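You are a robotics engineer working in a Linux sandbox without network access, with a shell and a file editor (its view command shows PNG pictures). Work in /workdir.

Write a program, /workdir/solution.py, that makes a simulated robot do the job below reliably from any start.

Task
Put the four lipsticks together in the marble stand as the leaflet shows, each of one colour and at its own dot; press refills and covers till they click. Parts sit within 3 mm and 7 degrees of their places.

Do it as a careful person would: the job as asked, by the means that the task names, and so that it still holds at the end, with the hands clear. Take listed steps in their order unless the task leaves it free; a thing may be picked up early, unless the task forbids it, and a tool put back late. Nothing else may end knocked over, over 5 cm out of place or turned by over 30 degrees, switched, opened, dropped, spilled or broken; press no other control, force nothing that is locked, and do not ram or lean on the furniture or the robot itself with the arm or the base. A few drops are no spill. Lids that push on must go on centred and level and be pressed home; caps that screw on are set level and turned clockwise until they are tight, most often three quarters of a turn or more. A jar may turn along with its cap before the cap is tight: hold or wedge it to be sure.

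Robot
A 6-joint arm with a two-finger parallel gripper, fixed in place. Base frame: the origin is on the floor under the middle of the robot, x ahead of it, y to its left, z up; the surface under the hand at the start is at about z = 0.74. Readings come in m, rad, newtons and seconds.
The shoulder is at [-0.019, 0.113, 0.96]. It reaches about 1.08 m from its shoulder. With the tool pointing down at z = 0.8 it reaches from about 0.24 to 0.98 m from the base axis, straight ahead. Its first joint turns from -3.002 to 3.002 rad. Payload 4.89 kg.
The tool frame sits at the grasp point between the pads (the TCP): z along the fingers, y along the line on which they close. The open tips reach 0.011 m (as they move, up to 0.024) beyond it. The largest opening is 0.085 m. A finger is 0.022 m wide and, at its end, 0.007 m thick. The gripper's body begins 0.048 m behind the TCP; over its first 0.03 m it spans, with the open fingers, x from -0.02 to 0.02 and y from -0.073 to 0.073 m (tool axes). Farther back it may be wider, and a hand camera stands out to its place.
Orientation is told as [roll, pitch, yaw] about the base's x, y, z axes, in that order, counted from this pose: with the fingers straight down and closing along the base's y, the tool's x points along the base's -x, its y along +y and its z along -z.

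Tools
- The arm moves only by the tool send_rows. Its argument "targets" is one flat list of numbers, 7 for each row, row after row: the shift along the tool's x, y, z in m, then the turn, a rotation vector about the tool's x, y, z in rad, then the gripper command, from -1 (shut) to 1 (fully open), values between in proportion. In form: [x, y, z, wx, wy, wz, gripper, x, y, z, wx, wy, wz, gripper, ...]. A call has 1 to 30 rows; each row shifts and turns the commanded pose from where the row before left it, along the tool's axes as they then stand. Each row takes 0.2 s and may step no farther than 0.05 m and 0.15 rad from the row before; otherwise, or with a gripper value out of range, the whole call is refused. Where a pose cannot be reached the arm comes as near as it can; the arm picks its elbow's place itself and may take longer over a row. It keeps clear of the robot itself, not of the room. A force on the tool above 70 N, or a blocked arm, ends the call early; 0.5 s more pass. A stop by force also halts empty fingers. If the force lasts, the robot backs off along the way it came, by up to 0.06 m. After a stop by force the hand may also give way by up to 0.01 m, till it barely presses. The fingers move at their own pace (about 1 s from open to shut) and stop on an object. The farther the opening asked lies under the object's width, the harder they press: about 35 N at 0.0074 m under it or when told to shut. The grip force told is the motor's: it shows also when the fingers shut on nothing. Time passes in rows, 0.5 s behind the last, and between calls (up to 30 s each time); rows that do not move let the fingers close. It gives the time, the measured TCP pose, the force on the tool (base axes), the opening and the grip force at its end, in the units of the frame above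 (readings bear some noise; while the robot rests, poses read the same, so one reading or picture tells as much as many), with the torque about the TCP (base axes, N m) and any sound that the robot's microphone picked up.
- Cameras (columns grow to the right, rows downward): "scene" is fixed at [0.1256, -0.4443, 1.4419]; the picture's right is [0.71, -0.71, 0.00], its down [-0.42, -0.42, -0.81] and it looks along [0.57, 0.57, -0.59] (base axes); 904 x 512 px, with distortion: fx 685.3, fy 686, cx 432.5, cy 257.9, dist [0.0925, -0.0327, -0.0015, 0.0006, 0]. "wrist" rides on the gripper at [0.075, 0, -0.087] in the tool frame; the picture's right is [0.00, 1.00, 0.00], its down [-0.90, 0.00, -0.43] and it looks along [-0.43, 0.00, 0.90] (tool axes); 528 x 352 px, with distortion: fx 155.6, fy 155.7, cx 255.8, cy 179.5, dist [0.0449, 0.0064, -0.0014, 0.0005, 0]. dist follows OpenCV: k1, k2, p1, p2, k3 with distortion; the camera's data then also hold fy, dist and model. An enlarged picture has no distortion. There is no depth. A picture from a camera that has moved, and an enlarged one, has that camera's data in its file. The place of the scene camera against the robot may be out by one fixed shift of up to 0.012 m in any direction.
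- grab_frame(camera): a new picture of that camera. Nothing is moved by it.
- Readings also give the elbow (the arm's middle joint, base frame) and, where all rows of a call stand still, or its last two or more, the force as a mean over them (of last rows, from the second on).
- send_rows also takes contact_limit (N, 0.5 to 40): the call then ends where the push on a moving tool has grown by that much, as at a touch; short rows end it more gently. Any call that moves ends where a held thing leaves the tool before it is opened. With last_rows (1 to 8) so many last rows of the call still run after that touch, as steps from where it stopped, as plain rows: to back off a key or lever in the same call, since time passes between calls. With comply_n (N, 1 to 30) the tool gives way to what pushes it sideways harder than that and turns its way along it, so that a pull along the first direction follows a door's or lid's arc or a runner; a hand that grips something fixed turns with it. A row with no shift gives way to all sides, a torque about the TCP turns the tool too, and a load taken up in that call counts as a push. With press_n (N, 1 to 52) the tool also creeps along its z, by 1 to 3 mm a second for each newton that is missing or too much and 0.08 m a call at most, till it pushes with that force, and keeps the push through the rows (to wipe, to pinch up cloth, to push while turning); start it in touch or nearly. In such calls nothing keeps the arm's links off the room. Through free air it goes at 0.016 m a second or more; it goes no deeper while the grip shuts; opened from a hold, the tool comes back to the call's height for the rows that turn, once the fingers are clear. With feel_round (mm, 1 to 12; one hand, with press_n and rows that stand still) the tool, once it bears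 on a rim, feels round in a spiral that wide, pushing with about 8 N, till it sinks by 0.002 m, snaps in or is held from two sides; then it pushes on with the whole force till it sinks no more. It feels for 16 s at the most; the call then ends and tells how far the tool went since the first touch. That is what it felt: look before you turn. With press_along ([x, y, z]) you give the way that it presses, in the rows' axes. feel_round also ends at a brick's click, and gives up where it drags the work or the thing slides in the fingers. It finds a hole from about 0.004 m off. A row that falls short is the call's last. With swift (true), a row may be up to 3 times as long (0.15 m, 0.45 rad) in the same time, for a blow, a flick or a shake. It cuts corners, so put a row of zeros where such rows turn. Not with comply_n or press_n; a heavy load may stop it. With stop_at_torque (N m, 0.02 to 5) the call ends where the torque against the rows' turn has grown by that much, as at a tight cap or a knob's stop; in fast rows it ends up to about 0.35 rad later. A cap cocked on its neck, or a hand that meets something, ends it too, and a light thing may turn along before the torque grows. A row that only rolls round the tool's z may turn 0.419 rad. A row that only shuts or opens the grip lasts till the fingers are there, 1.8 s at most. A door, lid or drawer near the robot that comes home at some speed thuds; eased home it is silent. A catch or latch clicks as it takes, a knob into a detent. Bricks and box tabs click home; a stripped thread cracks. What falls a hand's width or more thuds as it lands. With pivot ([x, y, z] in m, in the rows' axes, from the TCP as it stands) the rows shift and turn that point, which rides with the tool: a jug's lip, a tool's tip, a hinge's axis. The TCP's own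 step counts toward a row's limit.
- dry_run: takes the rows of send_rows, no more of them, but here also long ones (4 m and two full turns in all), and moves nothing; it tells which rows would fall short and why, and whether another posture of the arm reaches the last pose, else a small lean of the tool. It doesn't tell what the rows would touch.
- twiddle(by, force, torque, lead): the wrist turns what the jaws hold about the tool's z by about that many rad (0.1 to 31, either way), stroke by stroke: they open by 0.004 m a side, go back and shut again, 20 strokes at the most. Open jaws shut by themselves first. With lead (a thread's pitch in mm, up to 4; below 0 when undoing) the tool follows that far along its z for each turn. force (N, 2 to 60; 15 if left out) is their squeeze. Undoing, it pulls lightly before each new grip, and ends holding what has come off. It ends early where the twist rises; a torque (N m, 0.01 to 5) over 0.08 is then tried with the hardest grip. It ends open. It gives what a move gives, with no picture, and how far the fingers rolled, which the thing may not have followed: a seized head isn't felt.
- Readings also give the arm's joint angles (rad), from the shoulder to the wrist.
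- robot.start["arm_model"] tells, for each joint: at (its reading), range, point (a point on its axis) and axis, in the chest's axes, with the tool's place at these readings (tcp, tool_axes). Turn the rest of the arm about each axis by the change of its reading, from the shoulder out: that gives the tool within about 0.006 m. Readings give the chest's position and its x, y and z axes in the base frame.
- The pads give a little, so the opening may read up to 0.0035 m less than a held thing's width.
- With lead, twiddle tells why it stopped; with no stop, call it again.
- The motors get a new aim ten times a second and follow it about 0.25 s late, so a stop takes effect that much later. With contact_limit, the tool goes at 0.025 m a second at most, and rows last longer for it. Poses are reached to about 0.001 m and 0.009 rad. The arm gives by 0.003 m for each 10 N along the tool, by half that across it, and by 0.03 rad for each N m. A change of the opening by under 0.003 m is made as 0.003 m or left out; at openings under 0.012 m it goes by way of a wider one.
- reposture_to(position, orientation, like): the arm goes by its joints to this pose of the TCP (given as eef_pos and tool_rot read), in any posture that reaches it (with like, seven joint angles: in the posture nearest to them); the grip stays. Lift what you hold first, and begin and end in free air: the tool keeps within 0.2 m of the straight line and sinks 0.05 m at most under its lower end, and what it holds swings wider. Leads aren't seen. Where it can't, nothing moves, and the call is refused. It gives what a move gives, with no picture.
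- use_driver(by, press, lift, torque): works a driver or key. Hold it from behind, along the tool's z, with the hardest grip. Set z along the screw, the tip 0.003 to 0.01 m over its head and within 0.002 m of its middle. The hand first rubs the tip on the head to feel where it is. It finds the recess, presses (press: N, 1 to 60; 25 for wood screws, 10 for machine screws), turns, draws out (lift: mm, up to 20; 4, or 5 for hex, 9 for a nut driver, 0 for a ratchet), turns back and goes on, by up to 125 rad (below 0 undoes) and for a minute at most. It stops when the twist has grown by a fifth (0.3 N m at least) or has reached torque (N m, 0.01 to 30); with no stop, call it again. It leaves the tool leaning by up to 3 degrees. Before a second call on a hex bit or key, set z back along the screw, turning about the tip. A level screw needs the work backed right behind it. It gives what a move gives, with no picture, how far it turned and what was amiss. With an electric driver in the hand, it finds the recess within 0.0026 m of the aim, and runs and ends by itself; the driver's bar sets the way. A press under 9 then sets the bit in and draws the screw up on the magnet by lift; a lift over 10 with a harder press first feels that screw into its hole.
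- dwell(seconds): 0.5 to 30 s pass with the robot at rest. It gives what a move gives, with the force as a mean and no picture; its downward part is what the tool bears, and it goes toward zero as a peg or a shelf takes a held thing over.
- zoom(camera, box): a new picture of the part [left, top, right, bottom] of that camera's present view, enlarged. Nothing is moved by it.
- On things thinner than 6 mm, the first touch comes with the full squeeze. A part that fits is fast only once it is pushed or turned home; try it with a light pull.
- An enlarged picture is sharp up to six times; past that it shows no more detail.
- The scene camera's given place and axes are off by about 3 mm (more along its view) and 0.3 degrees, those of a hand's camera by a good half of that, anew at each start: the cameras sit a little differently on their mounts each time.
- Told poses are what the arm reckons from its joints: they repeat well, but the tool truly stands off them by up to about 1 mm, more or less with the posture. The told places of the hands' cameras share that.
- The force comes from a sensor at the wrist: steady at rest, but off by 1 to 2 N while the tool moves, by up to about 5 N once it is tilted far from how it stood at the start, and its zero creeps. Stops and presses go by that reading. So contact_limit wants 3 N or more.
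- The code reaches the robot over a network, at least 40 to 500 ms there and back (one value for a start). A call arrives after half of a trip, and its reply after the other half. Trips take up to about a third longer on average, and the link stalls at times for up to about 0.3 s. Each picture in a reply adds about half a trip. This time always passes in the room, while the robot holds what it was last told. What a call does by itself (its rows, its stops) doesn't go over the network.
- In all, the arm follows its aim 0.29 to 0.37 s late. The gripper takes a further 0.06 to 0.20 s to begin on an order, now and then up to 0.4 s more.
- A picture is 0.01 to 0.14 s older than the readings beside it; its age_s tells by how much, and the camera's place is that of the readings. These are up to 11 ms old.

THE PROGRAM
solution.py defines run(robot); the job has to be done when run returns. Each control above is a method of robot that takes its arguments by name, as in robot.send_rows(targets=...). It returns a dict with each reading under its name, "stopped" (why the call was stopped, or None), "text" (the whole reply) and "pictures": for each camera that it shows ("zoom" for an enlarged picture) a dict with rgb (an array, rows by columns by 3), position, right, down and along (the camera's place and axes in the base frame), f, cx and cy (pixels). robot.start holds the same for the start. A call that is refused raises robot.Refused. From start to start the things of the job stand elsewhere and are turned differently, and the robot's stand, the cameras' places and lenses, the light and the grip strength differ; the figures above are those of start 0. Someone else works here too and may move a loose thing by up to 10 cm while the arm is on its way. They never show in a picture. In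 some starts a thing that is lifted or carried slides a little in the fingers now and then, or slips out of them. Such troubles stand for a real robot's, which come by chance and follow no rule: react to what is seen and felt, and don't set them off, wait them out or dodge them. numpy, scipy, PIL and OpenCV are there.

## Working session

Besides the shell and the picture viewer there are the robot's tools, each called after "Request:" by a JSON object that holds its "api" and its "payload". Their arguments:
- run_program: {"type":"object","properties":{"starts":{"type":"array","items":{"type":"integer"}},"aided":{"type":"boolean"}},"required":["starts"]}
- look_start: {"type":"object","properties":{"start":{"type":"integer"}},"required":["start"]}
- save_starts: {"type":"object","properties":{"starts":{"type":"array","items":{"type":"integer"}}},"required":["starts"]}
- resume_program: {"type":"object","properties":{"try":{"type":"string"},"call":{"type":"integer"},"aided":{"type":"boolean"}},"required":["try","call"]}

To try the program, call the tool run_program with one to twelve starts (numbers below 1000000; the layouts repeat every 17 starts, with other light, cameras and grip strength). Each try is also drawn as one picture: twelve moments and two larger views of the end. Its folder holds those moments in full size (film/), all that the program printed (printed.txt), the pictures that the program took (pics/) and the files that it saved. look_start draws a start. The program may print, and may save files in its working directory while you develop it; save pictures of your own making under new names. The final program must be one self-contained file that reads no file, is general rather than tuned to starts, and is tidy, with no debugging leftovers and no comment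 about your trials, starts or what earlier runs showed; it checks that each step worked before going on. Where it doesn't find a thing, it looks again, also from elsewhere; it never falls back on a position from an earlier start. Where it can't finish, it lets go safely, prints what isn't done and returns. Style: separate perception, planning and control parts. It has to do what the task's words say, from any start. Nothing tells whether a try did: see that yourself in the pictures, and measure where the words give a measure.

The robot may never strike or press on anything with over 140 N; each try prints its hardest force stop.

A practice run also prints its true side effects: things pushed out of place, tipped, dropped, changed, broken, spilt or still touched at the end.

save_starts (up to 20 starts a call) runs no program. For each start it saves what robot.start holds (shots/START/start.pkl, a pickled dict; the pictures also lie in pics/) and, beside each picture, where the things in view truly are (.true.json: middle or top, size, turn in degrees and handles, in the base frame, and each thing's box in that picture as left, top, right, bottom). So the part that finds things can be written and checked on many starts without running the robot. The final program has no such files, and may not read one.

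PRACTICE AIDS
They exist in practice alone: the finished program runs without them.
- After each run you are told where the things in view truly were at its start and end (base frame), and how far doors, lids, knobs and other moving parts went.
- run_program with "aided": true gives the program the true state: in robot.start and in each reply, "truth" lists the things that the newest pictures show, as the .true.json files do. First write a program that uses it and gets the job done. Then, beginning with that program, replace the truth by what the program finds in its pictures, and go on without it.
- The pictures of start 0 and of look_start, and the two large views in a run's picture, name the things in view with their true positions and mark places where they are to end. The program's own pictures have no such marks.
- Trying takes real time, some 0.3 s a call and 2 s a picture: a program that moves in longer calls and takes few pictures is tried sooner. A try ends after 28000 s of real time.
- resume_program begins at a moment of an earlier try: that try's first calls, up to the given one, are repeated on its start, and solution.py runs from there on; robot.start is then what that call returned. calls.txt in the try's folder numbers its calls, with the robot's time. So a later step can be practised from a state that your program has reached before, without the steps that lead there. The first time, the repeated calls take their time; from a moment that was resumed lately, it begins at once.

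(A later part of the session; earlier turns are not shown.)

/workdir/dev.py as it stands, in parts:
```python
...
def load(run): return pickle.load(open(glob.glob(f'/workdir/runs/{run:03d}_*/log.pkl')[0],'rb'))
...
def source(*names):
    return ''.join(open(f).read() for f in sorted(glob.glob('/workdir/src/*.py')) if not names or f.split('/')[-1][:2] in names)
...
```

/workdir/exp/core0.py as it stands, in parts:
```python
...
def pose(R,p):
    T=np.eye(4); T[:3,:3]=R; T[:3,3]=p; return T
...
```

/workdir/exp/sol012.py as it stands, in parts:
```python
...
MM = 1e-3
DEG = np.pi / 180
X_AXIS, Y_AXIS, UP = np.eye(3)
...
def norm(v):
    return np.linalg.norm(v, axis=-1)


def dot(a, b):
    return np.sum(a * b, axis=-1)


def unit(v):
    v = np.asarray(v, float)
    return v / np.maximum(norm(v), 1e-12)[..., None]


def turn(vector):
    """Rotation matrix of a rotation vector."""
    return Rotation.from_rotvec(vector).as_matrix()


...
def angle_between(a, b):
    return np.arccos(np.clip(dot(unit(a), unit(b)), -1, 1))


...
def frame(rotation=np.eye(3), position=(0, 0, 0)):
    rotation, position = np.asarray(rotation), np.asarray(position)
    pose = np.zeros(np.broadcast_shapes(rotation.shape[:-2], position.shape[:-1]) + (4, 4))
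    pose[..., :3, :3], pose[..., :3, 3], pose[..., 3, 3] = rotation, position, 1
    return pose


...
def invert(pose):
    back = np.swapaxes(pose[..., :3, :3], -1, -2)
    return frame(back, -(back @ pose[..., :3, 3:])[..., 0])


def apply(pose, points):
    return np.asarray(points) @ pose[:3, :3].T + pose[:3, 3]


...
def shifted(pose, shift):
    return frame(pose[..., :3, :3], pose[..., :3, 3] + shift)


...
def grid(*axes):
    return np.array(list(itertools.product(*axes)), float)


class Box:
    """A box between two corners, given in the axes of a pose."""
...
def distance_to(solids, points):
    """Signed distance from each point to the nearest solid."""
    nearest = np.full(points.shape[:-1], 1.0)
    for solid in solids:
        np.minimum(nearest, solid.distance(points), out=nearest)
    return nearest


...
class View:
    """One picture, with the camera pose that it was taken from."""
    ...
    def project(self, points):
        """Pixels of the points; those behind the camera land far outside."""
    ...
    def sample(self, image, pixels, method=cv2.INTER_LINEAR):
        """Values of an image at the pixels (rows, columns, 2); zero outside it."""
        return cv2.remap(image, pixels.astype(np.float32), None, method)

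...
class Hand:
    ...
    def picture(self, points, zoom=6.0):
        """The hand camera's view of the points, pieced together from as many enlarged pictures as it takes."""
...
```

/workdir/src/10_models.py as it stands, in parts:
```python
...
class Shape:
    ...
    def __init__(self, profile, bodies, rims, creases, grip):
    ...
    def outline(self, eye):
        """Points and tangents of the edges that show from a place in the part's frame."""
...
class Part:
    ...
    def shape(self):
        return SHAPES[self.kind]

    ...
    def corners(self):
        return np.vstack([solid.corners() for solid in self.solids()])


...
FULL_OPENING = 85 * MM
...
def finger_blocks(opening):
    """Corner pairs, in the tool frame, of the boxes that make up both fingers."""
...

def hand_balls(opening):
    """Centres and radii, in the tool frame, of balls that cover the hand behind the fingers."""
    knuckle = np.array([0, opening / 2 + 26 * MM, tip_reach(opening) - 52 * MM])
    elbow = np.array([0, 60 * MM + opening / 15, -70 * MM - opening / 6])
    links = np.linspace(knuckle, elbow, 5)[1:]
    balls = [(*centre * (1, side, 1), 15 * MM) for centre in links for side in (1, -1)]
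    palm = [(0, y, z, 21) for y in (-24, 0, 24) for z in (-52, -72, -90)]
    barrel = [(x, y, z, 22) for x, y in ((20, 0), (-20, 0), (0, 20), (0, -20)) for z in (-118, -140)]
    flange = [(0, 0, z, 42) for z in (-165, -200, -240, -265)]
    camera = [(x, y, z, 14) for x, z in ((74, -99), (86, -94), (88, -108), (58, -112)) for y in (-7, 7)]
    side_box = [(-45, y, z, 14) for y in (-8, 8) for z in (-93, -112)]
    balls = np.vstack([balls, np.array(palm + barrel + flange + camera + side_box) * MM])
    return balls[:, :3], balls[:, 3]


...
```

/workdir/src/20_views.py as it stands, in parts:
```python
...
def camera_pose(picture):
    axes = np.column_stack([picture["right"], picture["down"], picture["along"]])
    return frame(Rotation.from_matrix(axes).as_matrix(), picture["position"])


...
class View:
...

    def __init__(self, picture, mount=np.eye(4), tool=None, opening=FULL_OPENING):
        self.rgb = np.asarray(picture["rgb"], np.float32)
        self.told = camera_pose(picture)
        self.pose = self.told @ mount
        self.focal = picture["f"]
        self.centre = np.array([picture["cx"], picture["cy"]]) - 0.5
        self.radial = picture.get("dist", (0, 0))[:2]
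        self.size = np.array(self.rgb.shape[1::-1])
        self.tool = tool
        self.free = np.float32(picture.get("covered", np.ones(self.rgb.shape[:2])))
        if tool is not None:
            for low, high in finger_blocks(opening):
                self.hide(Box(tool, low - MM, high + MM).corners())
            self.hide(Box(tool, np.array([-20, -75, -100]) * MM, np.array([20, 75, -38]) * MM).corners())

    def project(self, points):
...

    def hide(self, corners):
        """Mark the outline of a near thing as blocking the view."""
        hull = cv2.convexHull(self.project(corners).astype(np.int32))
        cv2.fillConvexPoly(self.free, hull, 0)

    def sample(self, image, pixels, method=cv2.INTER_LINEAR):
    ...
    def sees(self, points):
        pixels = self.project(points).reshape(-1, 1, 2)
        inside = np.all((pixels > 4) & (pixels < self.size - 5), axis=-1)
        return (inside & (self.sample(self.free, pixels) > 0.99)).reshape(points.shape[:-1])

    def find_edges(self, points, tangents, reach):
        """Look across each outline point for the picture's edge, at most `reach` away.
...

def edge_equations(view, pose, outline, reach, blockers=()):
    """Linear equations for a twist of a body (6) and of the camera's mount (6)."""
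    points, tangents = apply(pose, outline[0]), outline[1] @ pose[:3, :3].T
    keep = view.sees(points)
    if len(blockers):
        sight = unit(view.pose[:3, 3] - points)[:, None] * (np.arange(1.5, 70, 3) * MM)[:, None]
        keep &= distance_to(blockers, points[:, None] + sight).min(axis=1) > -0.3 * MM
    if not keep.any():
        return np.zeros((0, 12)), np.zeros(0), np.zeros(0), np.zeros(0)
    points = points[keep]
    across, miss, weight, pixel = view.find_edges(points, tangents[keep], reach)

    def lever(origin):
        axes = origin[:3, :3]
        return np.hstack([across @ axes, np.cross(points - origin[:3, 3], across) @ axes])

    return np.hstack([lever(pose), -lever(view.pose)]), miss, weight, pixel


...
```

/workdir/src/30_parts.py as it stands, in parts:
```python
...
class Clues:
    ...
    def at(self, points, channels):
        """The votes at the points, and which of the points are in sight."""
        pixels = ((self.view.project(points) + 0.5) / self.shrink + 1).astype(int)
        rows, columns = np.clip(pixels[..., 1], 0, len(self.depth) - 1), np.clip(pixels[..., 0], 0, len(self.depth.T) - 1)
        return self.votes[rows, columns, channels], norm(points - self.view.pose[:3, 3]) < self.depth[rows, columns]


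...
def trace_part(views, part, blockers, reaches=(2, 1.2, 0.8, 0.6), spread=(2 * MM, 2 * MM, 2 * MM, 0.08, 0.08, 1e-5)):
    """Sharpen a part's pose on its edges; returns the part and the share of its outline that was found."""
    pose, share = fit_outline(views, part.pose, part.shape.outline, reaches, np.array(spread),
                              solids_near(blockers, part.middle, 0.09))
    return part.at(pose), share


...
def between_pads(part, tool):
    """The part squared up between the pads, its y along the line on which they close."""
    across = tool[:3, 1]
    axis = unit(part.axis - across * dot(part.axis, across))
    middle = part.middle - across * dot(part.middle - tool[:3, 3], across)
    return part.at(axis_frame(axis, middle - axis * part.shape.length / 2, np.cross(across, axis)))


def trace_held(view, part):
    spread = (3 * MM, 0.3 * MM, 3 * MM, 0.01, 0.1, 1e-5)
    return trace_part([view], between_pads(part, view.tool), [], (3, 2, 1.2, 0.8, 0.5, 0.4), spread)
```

View /workdir/my/a.png

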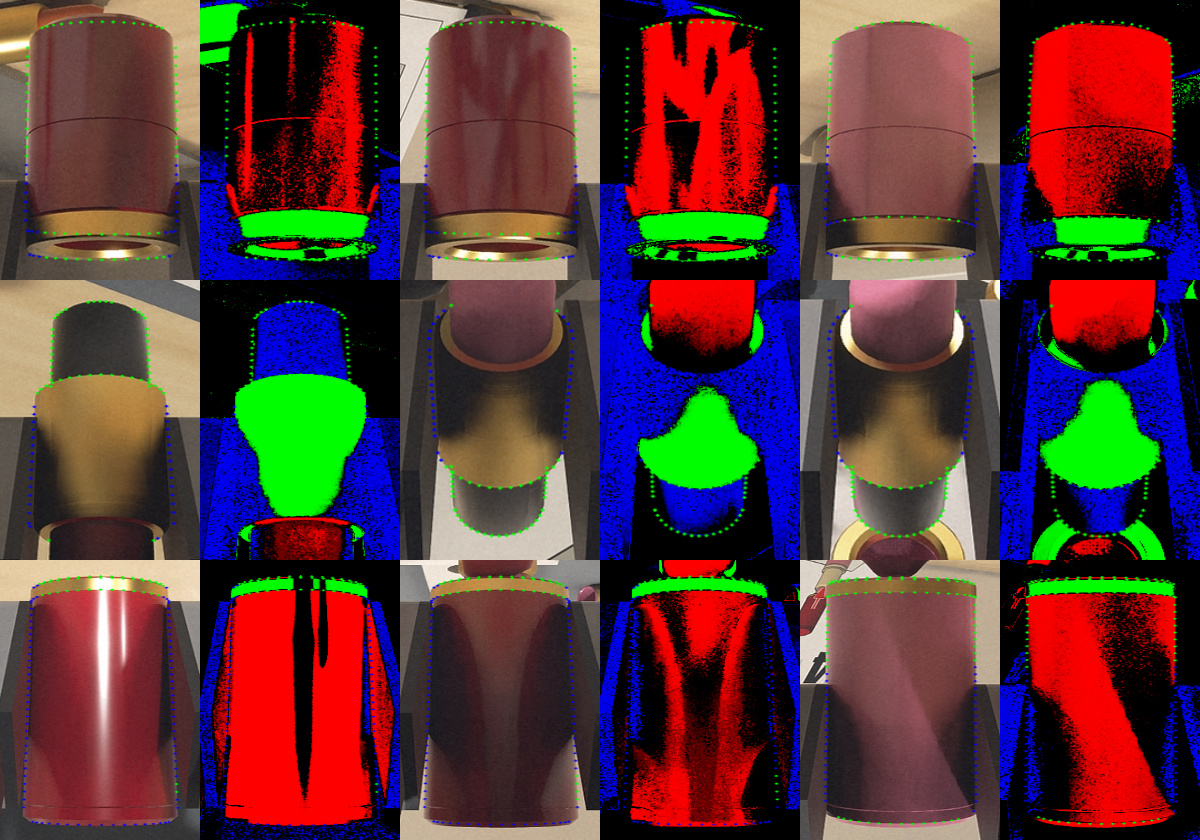

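```bash
cd /workdir && python3 - <<'EOF'
p='/workdir/src/30_parts.py'; s=open(p).read()
s=s[:s.index('def trace_held')]+'''def edge_field(view):
    """How much of an edge runs through each pixel, by direction: the terms xx, xy and yy."""
    smooth = cv2.GaussianBlur(view.rgb, (0, 0), 1.5)
    across, down = (cv2.Sobel(smooth, -1, *order, scale=1 / 8) for order in ((1, 0), (0, 1)))
    terms = np.dstack([dot(across, across), dot(across, down), dot(down, down)])
    terms /= (terms[..., 0] + terms[..., 2] + 9)[..., None]
    return cv2.GaussianBlur(terms, (0, 0), 1.2) * view.free[..., None]


def edge_scores(view, edges, part, shifts):
    """How well a part's outline lies on edges after each of the shifts."""
    points, tangents = part.shape.outline(apply(invert(part.pose), view.pose[:3, 3]))
    points, tangents = apply(part.pose, points), tangents @ part.pose[:3, :3].T
    x, y = unit(view.project(points + 0.1 * MM * tangents) - view.project(points)).T
    pixels = view.project(points + shifts[:, None])
    strength = dot(view.sample(edges, pixels), np.column_stack([y * y, -2 * x * y, x * x]))
    return (strength - 0.25 * view.sample(view.free, pixels)).sum(axis=1)


def trace_held(view, expected):
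    """The pose of a part that may have slid or swung between the pads, and the share of its outline found."""
    expected, edges = between_pads(expected, view.tool), edge_field(view)
    hinge, sight = view.tool[:3, 1], unit(expected.middle - view.pose[:3, 3])
    shifts = grid(np.arange(-12, 12.1, 1.5), np.arange(-14, 14.1, 0.5)) * MM @ np.array([sight, np.cross(hinge, sight)])

    def oddness(shift, swing):
        return 4 * np.log1p((norm(shift) / (2 * MM)) ** 2 + (swing / (3 * DEG)) ** 2)

    guesses = []
    for swing in np.arange(-39, 40, 1.5) * DEG:
        rotation = turn(hinge * swing)
        part = expected.at(frame(rotation, expected.middle - rotation @ expected.middle) @ expected.pose)
        scores = edge_scores(view, edges, part, shifts) - oddness(shifts, swing)
        guesses.append((scores.max(), part.at(shifted(part.pose, shifts[scores.argmax()]))))
    guesses = [expected] + [part for _, part in sorted(guesses, key=lambda guess: -guess[0])[:5]]
    spread = (0.5 * MM, 0.3 * MM, 0.5 * MM, 0.01, 0.02, 1e-5)
    fits = [trace_part([view], part, [], (1, 0.7, 0.5, 0.4), spread) for part in guesses]
    return max(fits, key=lambda fit: edge_scores(view, edges, fit[0], np.zeros((1, 3)))[0]
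               - oddness(fit[0].middle - expected.middle, angle_between(fit[0].axis, expected.axis)))
'''
open(p,'w').write(s)
EOF
cat > my/c2.py <<'EOF'
from dev import *
exec(source('00','10','20','30','40','50'))
np.set_printoptions(precision=1,suppress=True,linewidth=200)
L=load(12); rng=np.random.default_rng(1)
for i,d in enumerate(L['views']):
  if d['tag']!='held': continue
  v=View(d['pic']); v.tool=d['tool']; p=Part(*d['key'],d['pose']); t=time.time()
  q,sh=trace_held(v,p); q,sh=trace_held(v,q); o=f"{i} {d['key']} moved {norm(q.middle-p.middle)*1e3:.1f} {angle_between(q.axis,p.axis)/DEG:.1f} sh {sh:.2f} |"
  for k,sc in enumerate((.15,.15,.5,1,1,1)):
    e=q.at(q.pose@frame(position=UP*q.shape.length/2)@frame(turn(Y_AXIS*rng.uniform(-20,20)*DEG*sc),rng.uniform(-7,7,3)*MM*sc)@frame(position=-UP*q.shape.length/2))
    r,sh=trace_held(v,e); o+=f" {norm(r.pose[:3,3]-q.pose[:3,3])*1e3:.1f}/{angle_between(q.axis,r.axis)/DEG:.1f}/{sh:.2f}"
  print(o,round((time.time()-t)/8,2))
EOF
./py my/c2.py
```

```text
2 ('case', 'red') moved 8.0 4.0 sh 0.80 | 0.5/0.9/0.90 0.0/0.2/0.78 2.7/1.7/0.81 0.9/0.1/0.78 1.4/7.2/0.85 0.7/0.2/0.80 0.36
3 ('case', 'red') moved 0.7 13.3 sh 0.91 | 0.0/0.1/0.92 0.7/0.1/0.94 0.1/0.1/0.92 7.3/18.4/0.65 2.5/3.4/0.84 0.1/0.0/0.91 0.36
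5 ('case', 'red') moved 0.6 1.9 sh 0.84 | 1.0/1.2/0.88 0.7/0.8/0.87 1.8/8.4/0.82 1.0/1.0/0.88 2.0/8.7/0.83 2.7/11.3/0.86 0.38
8 ('case', 'pink') moved 0.1 0.1 sh 0.95 | 0.2/1.1/1.00 0.3/0.9/1.00 0.1/0.3/0.98 0.2/0.2/0.98 0.7/1.1/0.93 0.4/0.9/0.93 0.39
9 ('case', 'pink') moved 0.2 0.3 sh 0.97 | 1.0/1.7/0.95 0.1/0.4/0.98 0.1/0.1/0.97 0.2/0.1/0.97 1.1/1.7/0.95 0.7/1.6/0.98 0.4
11 ('case', 'pink') moved 0.6 2.6 sh 0.51 | 0.5/0.0/0.51 0.2/0.6/0.51 1.6/5.4/0.40 3.7/20.5/0.40 5.9/0.3/0.47 6.1/16.4/0.26 0.43
14 ('refill', 'red') moved 1.1 0.9 sh 0.93 | 0.3/0.3/0.96 0.2/0.1/0.91 0.7/0.1/0.93 0.6/0.1/0.93 2.0/0.4/0.95 1.0/1.3/0.96 0.44
15 ('refill', 'red') moved 0.4 0.2 sh 0.98 | 1.2/0.3/0.92 0.3/0.9/0.96 5.0/8.7/0.65 0.8/0.8/0.91 5.8/16.4/0.69 1.0/1.1/0.89 0.4
17 ('refill', 'red') moved 5.6 4.0 sh 0.96 | 0.2/0.0/0.96 0.1/0.2/0.96 0.7/0.3/0.96 3.5/12.2/0.82 6.9/10.1/0.82 0.4/0.4/0.88 0.4
20 ('refill', 'pink') moved 0.0 0.0 sh 0.91 | 0.4/0.2/0.94 0.1/0.3/0.91 1.1/0.2/0.94 3.7/0.7/0.96 5.3/0.9/0.98 3.0/0.4/0.96 0.42
21 ('refill', 'pink') moved 1.1 0.1 sh 0.94 | 0.1/0.3/0.96 0.8/0.5/0.98 0.7/0.3/0.96 0.3/0.1/0.96 2.5/0.9/0.96 3.7/1.0/0.98 0.42
23 ('refill', 'pink') moved 0.4 1.0 sh 0.78 | 2.4/1.4/0.85 2.3/1.5/0.85 1.6/5.5/0.81 8.6/16.9/0.55 1.1/5.3/0.85 8.8/12.3/0.78 0.38
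26 ('cover', 'red') moved 0.0 0.0 sh 1.00 | 0.4/1.0/0.98 1.6/2.1/0.89 4.0/0.8/0.86 4.3/8.4/0.76 2.3/1.7/0.89 3.6/1.3/0.92 0.51
27 ('cover', 'red') moved 0.1 0.0 sh 0.91 | 1.0/0.1/0.91 0.2/0.9/0.91 8.4/1.4/0.88 4.4/1.7/0.89 5.6/0.5/0.89 6.8/4.0/0.93 0.59
29 ('cover', 'red') moved 0.1 0.2 sh 0.70 | 1.4/1.2/0.76 0.5/0.4/0.70 1.0/0.7/0.71 8.3/0.6/0.63 2.8/1.2/0.68 7.3/2.0/0.58 0.63
32 ('cover', 'pink') moved 0.0 0.0 sh 0.96 | 0.8/1.3/0.95 0.5/0.8/0.95 0.6/1.0/0.96 1.0/1.7/0.94 0.3/0.4/0.94 2.1/0.5/0.95 0.63
33 ('cover', 'pink') moved 0.1 0.4 sh 0.88 | 0.5/0.9/0.87 0.2/0.2/0.88 0.3/0.5/0.88 0.5/0.7/0.90 0.1/0.0/0.88 0.5/1.0/0.90 0.58
35 ('cover', 'pink') moved 5.2 0.4 sh 0.88 | 0.2/0.5/0.88 0.0/0.0/0.89 2.0/6.0/0.83 0.2/0.2/0.90 1.6/3.1/0.81 0.1/0.1/0.88 0.49
```

```bash
cd /workdir && python3 - <<'EOF'
p='/workdir/src/20_views.py'; s=open(p).read()
s=s.replace('''    def __init__(self, picture, mount=np.eye(4), tool=None, opening=FULL_OPENING):
        self.rgb = np.asarray(picture["rgb"], np.float32)
        self.told = camera_pose(picture)''','''    def __init__(self, picture, mount=np.eye(4)):
        self.rgb = np.asarray(picture["rgb"], np.float32)
        self.told = camera_pose(picture)''')
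s=s.replace('''        self.tool = tool
        self.free = np.float32(picture.get("covered", np.ones(self.rgb.shape[:2])))
        if tool is not None:
            for low, high in finger_blocks(opening):
                self.hide(Box(tool, low - MM, high + MM).corners())
            self.hide(Box(tool, np.array([-20, -75, -100]) * MM, np.array([20, 75, -38]) * MM).corners())
''','''        self.free = np.float32(picture.get("covered", np.ones(self.rgb.shape[:2])))
''')
s=s.replace('''    def hide(self, corners):
        """Mark the outline of a near thing as blocking the view."""
        hull = cv2.convexHull(self.project(corners).astype(np.int32))
        cv2.fillConvexPoly(self.free, hull, 0)
''','''    def hide(self, solids):
        """Mark the outlines of near things as blocking the view."""
        for solid in solids:
            cv2.fillConvexPoly(self.free, cv2.convexHull(self.project(solid.corners()).astype(np.int32)), 0)
        return self
''')
s=s.replace('''def edge_equations(view, pose, outline, reach, blockers=()):
    """Linear equations for a twist of a body (6) and of the camera's mount (6)."""
    points, tangents = apply(pose, outline[0]), outline[1] @ pose[:3, :3].T
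    keep = view.sees(points)
    if len(blockers):
        sight = unit(view.pose[:3, 3] - points)[:, None] * (np.arange(1.5, 70, 3) * MM)[:, None]
        keep &= distance_to(blockers, points[:, None] + sight).min(axis=1) > -0.3 * MM
    if not keep.any():
        return np.zeros((0, 12)), np.zeros(0), np.zeros(0), np.zeros(0)
    points = points[keep]
    across, miss, weight, pixel = view.find_edges(points, tangents[keep], reach)
''','''def outline_in_sight(view, pose, outline, blockers):
    points, tangents = apply(pose, outline[0]), outline[1] @ pose[:3, :3].T
    keep = view.sees(points)
    if len(blockers):
        sight = unit(view.pose[:3, 3] - points)[:, None] * (np.arange(1.5, 70, 3) * MM)[:, None]
        keep &= distance_to(blockers, points[:, None] + sight).min(axis=1) > -0.3 * MM
    return points[keep], tangents[keep]


def edge_equations(view, pose, outline, reach, blockers=()):
    """Linear equations for a twist of a body (6) and of the camera's mount (6)."""
    points, tangents = outline_in_sight(view, pose, outline, blockers)
    if not len(points):
        return np.zeros((0, 12)), np.zeros(0), np.zeros(0), np.zeros(0)
    across, miss, weight, pixel = view.find_edges(points, tangents, reach)
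''')
open(p,'w').write(s)
p='/workdir/src/10_models.py'; s=open(p).read()
s=s.replace('''def hand_balls(opening):''','''def hand_boxes(tool, opening):
    """The fingers and the palm, a little enlarged, as they block the hand camera's view."""
    palm = np.array([(-19, -74, -99), (19, 74, -39)]) * MM
    return [Box(tool, low - MM, high + MM) for low, high in (*finger_blocks(opening), palm)]


def hand_balls(opening):''')
open(p,'w').write(s)
p='/workdir/src/30_parts.py'; s=open(p).read()
s=s[:s.index('def edge_scores')]+'''def edge_scores(view, edges, part, shifts, blockers):
    """How well a part's outline lies on edges after each of the shifts."""
    outline = part.shape.outline(apply(invert(part.pose), view.pose[:3, 3]))
    points, tangents = outline_in_sight(view, part.pose, outline, blockers)
    if not len(points):
        return np.zeros(len(shifts))
    x, y = unit(view.project(points + 0.1 * MM * tangents) - view.project(points)).T
    pixels = view.project(points + shifts[:, None])
    strength = dot(view.sample(edges, pixels), np.column_stack([y * y, -2 * x * y, x * x]))
    return (strength - 0.3 * view.sample(view.free, pixels)).sum(axis=1)


def trace_held(view, expected, tool, opening):
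    """The pose of a part that may have slid or swung between the pads, and the share of its outline found."""
    expected, edges, fingers = between_pads(expected, tool), edge_field(view), hand_boxes(tool, opening)[:-1]
    hinge, sight = tool[:3, 1], unit(expected.middle - view.pose[:3, 3])
    shifts = grid(np.arange(-12, 12.1, 1.2), np.arange(-14, 14.1, 0.5)) * MM @ np.array([sight, np.cross(hinge, sight)])

    def oddness(shift, swing):
        return ODD * np.log1p((norm(shift) / (2 * MM)) ** 2 + (swing / (3 * DEG)) ** 2)

    def merit(fit):
        return (edge_scores(view, edges, fit[0], np.zeros((1, 3)), fingers)[0] + SH * fit[1]
                - oddness(fit[0].middle - expected.middle, angle_between(fit[0].axis, expected.axis)))

    guesses = []
    for swing in np.arange(-39, 40, 1.5) * DEG:
        rotation = turn(hinge * swing)
        part = expected.at(frame(rotation, expected.middle - rotation @ expected.middle) @ expected.pose)
        scores = edge_scores(view, edges, part, shifts, fingers) - oddness(shifts, swing)
        guesses.append((scores.max(), part.at(shifted(part.pose, shifts[scores.argmax()]))))
    spread = np.array([0.5 * MM, 0.3 * MM, 0.5 * MM, 0.01, 0.02, 1e-5])
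    fits = [trace_part([view], expected, fingers, (1, 0.7, 0.5, 0.4), spread)]
    fits += [trace_part([view], part, fingers, (0.7, 0.5, 0.4, 0.4), spread * (4, 1, 4, 1, 3, 1))
             for _, part in sorted(guesses, key=lambda guess: -guess[0])[:6]]
    return max(fits, key=merit)
ODD,SH=2,30
'''
open(p,'w').write(s)
EOF
cat > my/c2.py <<'EOF'
from dev import *
exec(source('00','10','20','30','40','50'))
np.set_printoptions(precision=1,suppress=True,linewidth=200)
L=load(12); rng=np.random.default_rng(1)
for i,d in enumerate(L['views']):
  if d['tag']!='held' or i in(5,11,17,23,29,35): continue
  pic=dict(d['pic']); pic['covered']=pic['rgb'].sum(-1)>0; v=View(pic); p=Part(*d['key'],d['pose']); t=time.time(); T=d['tool']; w=2*p.shape.radius
  q,sh=trace_held(v,p,T,w); q,sh=trace_held(v,q,T,w); o=f"{i} {d['key']} moved {norm(q.middle-p.middle)*1e3:.1f} {angle_between(q.axis,p.axis)/DEG:.1f} sh {sh:.2f} |"
  for k,sc in enumerate((.15,.15,.5,1,1,1)):
    e=q.at(q.pose@frame(position=UP*q.shape.length/2)@frame(turn(Y_AXIS*rng.uniform(-20,20)*DEG*sc),rng.uniform(-7,7,3)*MM*sc)@frame(position=-UP*q.shape.length/2))
    r,sh=trace_held(v,e,T,w); o+=f" {norm(r.pose[:3,3]-q.pose[:3,3])*1e3:.1f}/{angle_between(q.axis,r.axis)/DEG:.1f}/{sh:.2f}"
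  print(o,round((time.time()-t)/8,2))
EOF
./py my/c2.py
```

```text
2 ('case', 'red') moved 1.0 15.3 sh 0.97 | 0.1/0.0/0.97 0.0/0.0/0.97 0.0/0.0/0.97 0.0/0.0/0.97 0.0/0.0/0.97 0.0/0.0/0.97 0.57
3 ('case', 'red') moved 0.5 14.2 sh 0.96 | 0.0/0.0/0.97 0.0/0.0/0.96 0.0/0.0/0.97 0.0/0.0/0.96 0.0/0.0/0.96 0.0/0.0/0.96 0.56
8 ('case', 'pink') moved 0.2 0.3 sh 0.99 | 0.1/0.1/0.99 0.0/0.1/0.99 0.2/0.3/1.00 0.1/0.1/0.99 0.1/0.2/1.00 0.3/0.5/1.00 0.58
9 ('case', 'pink') moved 0.0 0.1 sh 1.00 | 0.0/0.0/1.00 0.0/0.0/1.00 0.0/0.0/1.00 0.0/0.0/1.00 0.0/0.0/1.00 0.0/0.0/1.00 0.59
14 ('refill', 'red') moved 0.1 0.0 sh 0.96 | 0.2/0.2/0.96 0.2/0.1/0.96 3.3/1.7/0.95 3.1/1.6/0.95 2.6/1.3/0.95 0.3/0.2/0.96 0.53
15 ('refill', 'red') moved 0.1 0.1 sh 0.98 | 0.3/0.3/0.98 0.1/0.0/0.98 0.0/0.1/0.98 0.2/0.2/0.98 0.3/0.3/0.98 0.1/0.1/0.98 0.47
20 ('refill', 'pink') moved 0.3 0.1 sh 0.92 | 0.6/0.1/0.96 1.3/0.3/0.94 0.4/0.1/0.94 3.1/0.7/0.96 0.6/0.2/0.96 1.4/0.3/0.94 0.42
21 ('refill', 'pink') moved 2.0 0.4 sh 0.96 | 0.0/0.0/0.96 0.1/0.1/0.98 0.6/0.2/0.96 0.1/0.1/0.96 0.4/0.1/0.96 0.0/0.1/0.98 0.45
26 ('cover', 'red') moved 0.4 0.1 sh 0.97 | 0.0/0.0/0.97 0.1/0.2/0.97 0.1/0.3/0.97 0.1/0.3/0.97 0.1/0.4/0.99 0.1/0.2/0.97 0.66
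27 ('cover', 'red') moved 1.3 0.3 sh 0.94 | 0.1/0.4/0.94 0.1/0.4/0.94 0.1/0.3/0.94 0.1/0.3/0.94 0.0/0.1/0.94 0.2/0.6/0.94 0.58
32 ('cover', 'pink') moved 0.0 0.2 sh 0.98 | 0.1/0.1/0.98 0.0/0.0/0.98 1.2/1.0/0.96 1.4/0.7/0.96 1.4/0.7/0.96 1.4/0.7/0.96 0.58
33 ('cover', 'pink') moved 0.1 0.4 sh 0.89 | 0.0/0.0/0.89 0.5/0.7/0.89 0.5/0.8/0.89 0.6/0.9/0.89 0.4/0.7/0.89 0.5/0.9/0.89 0.65
```

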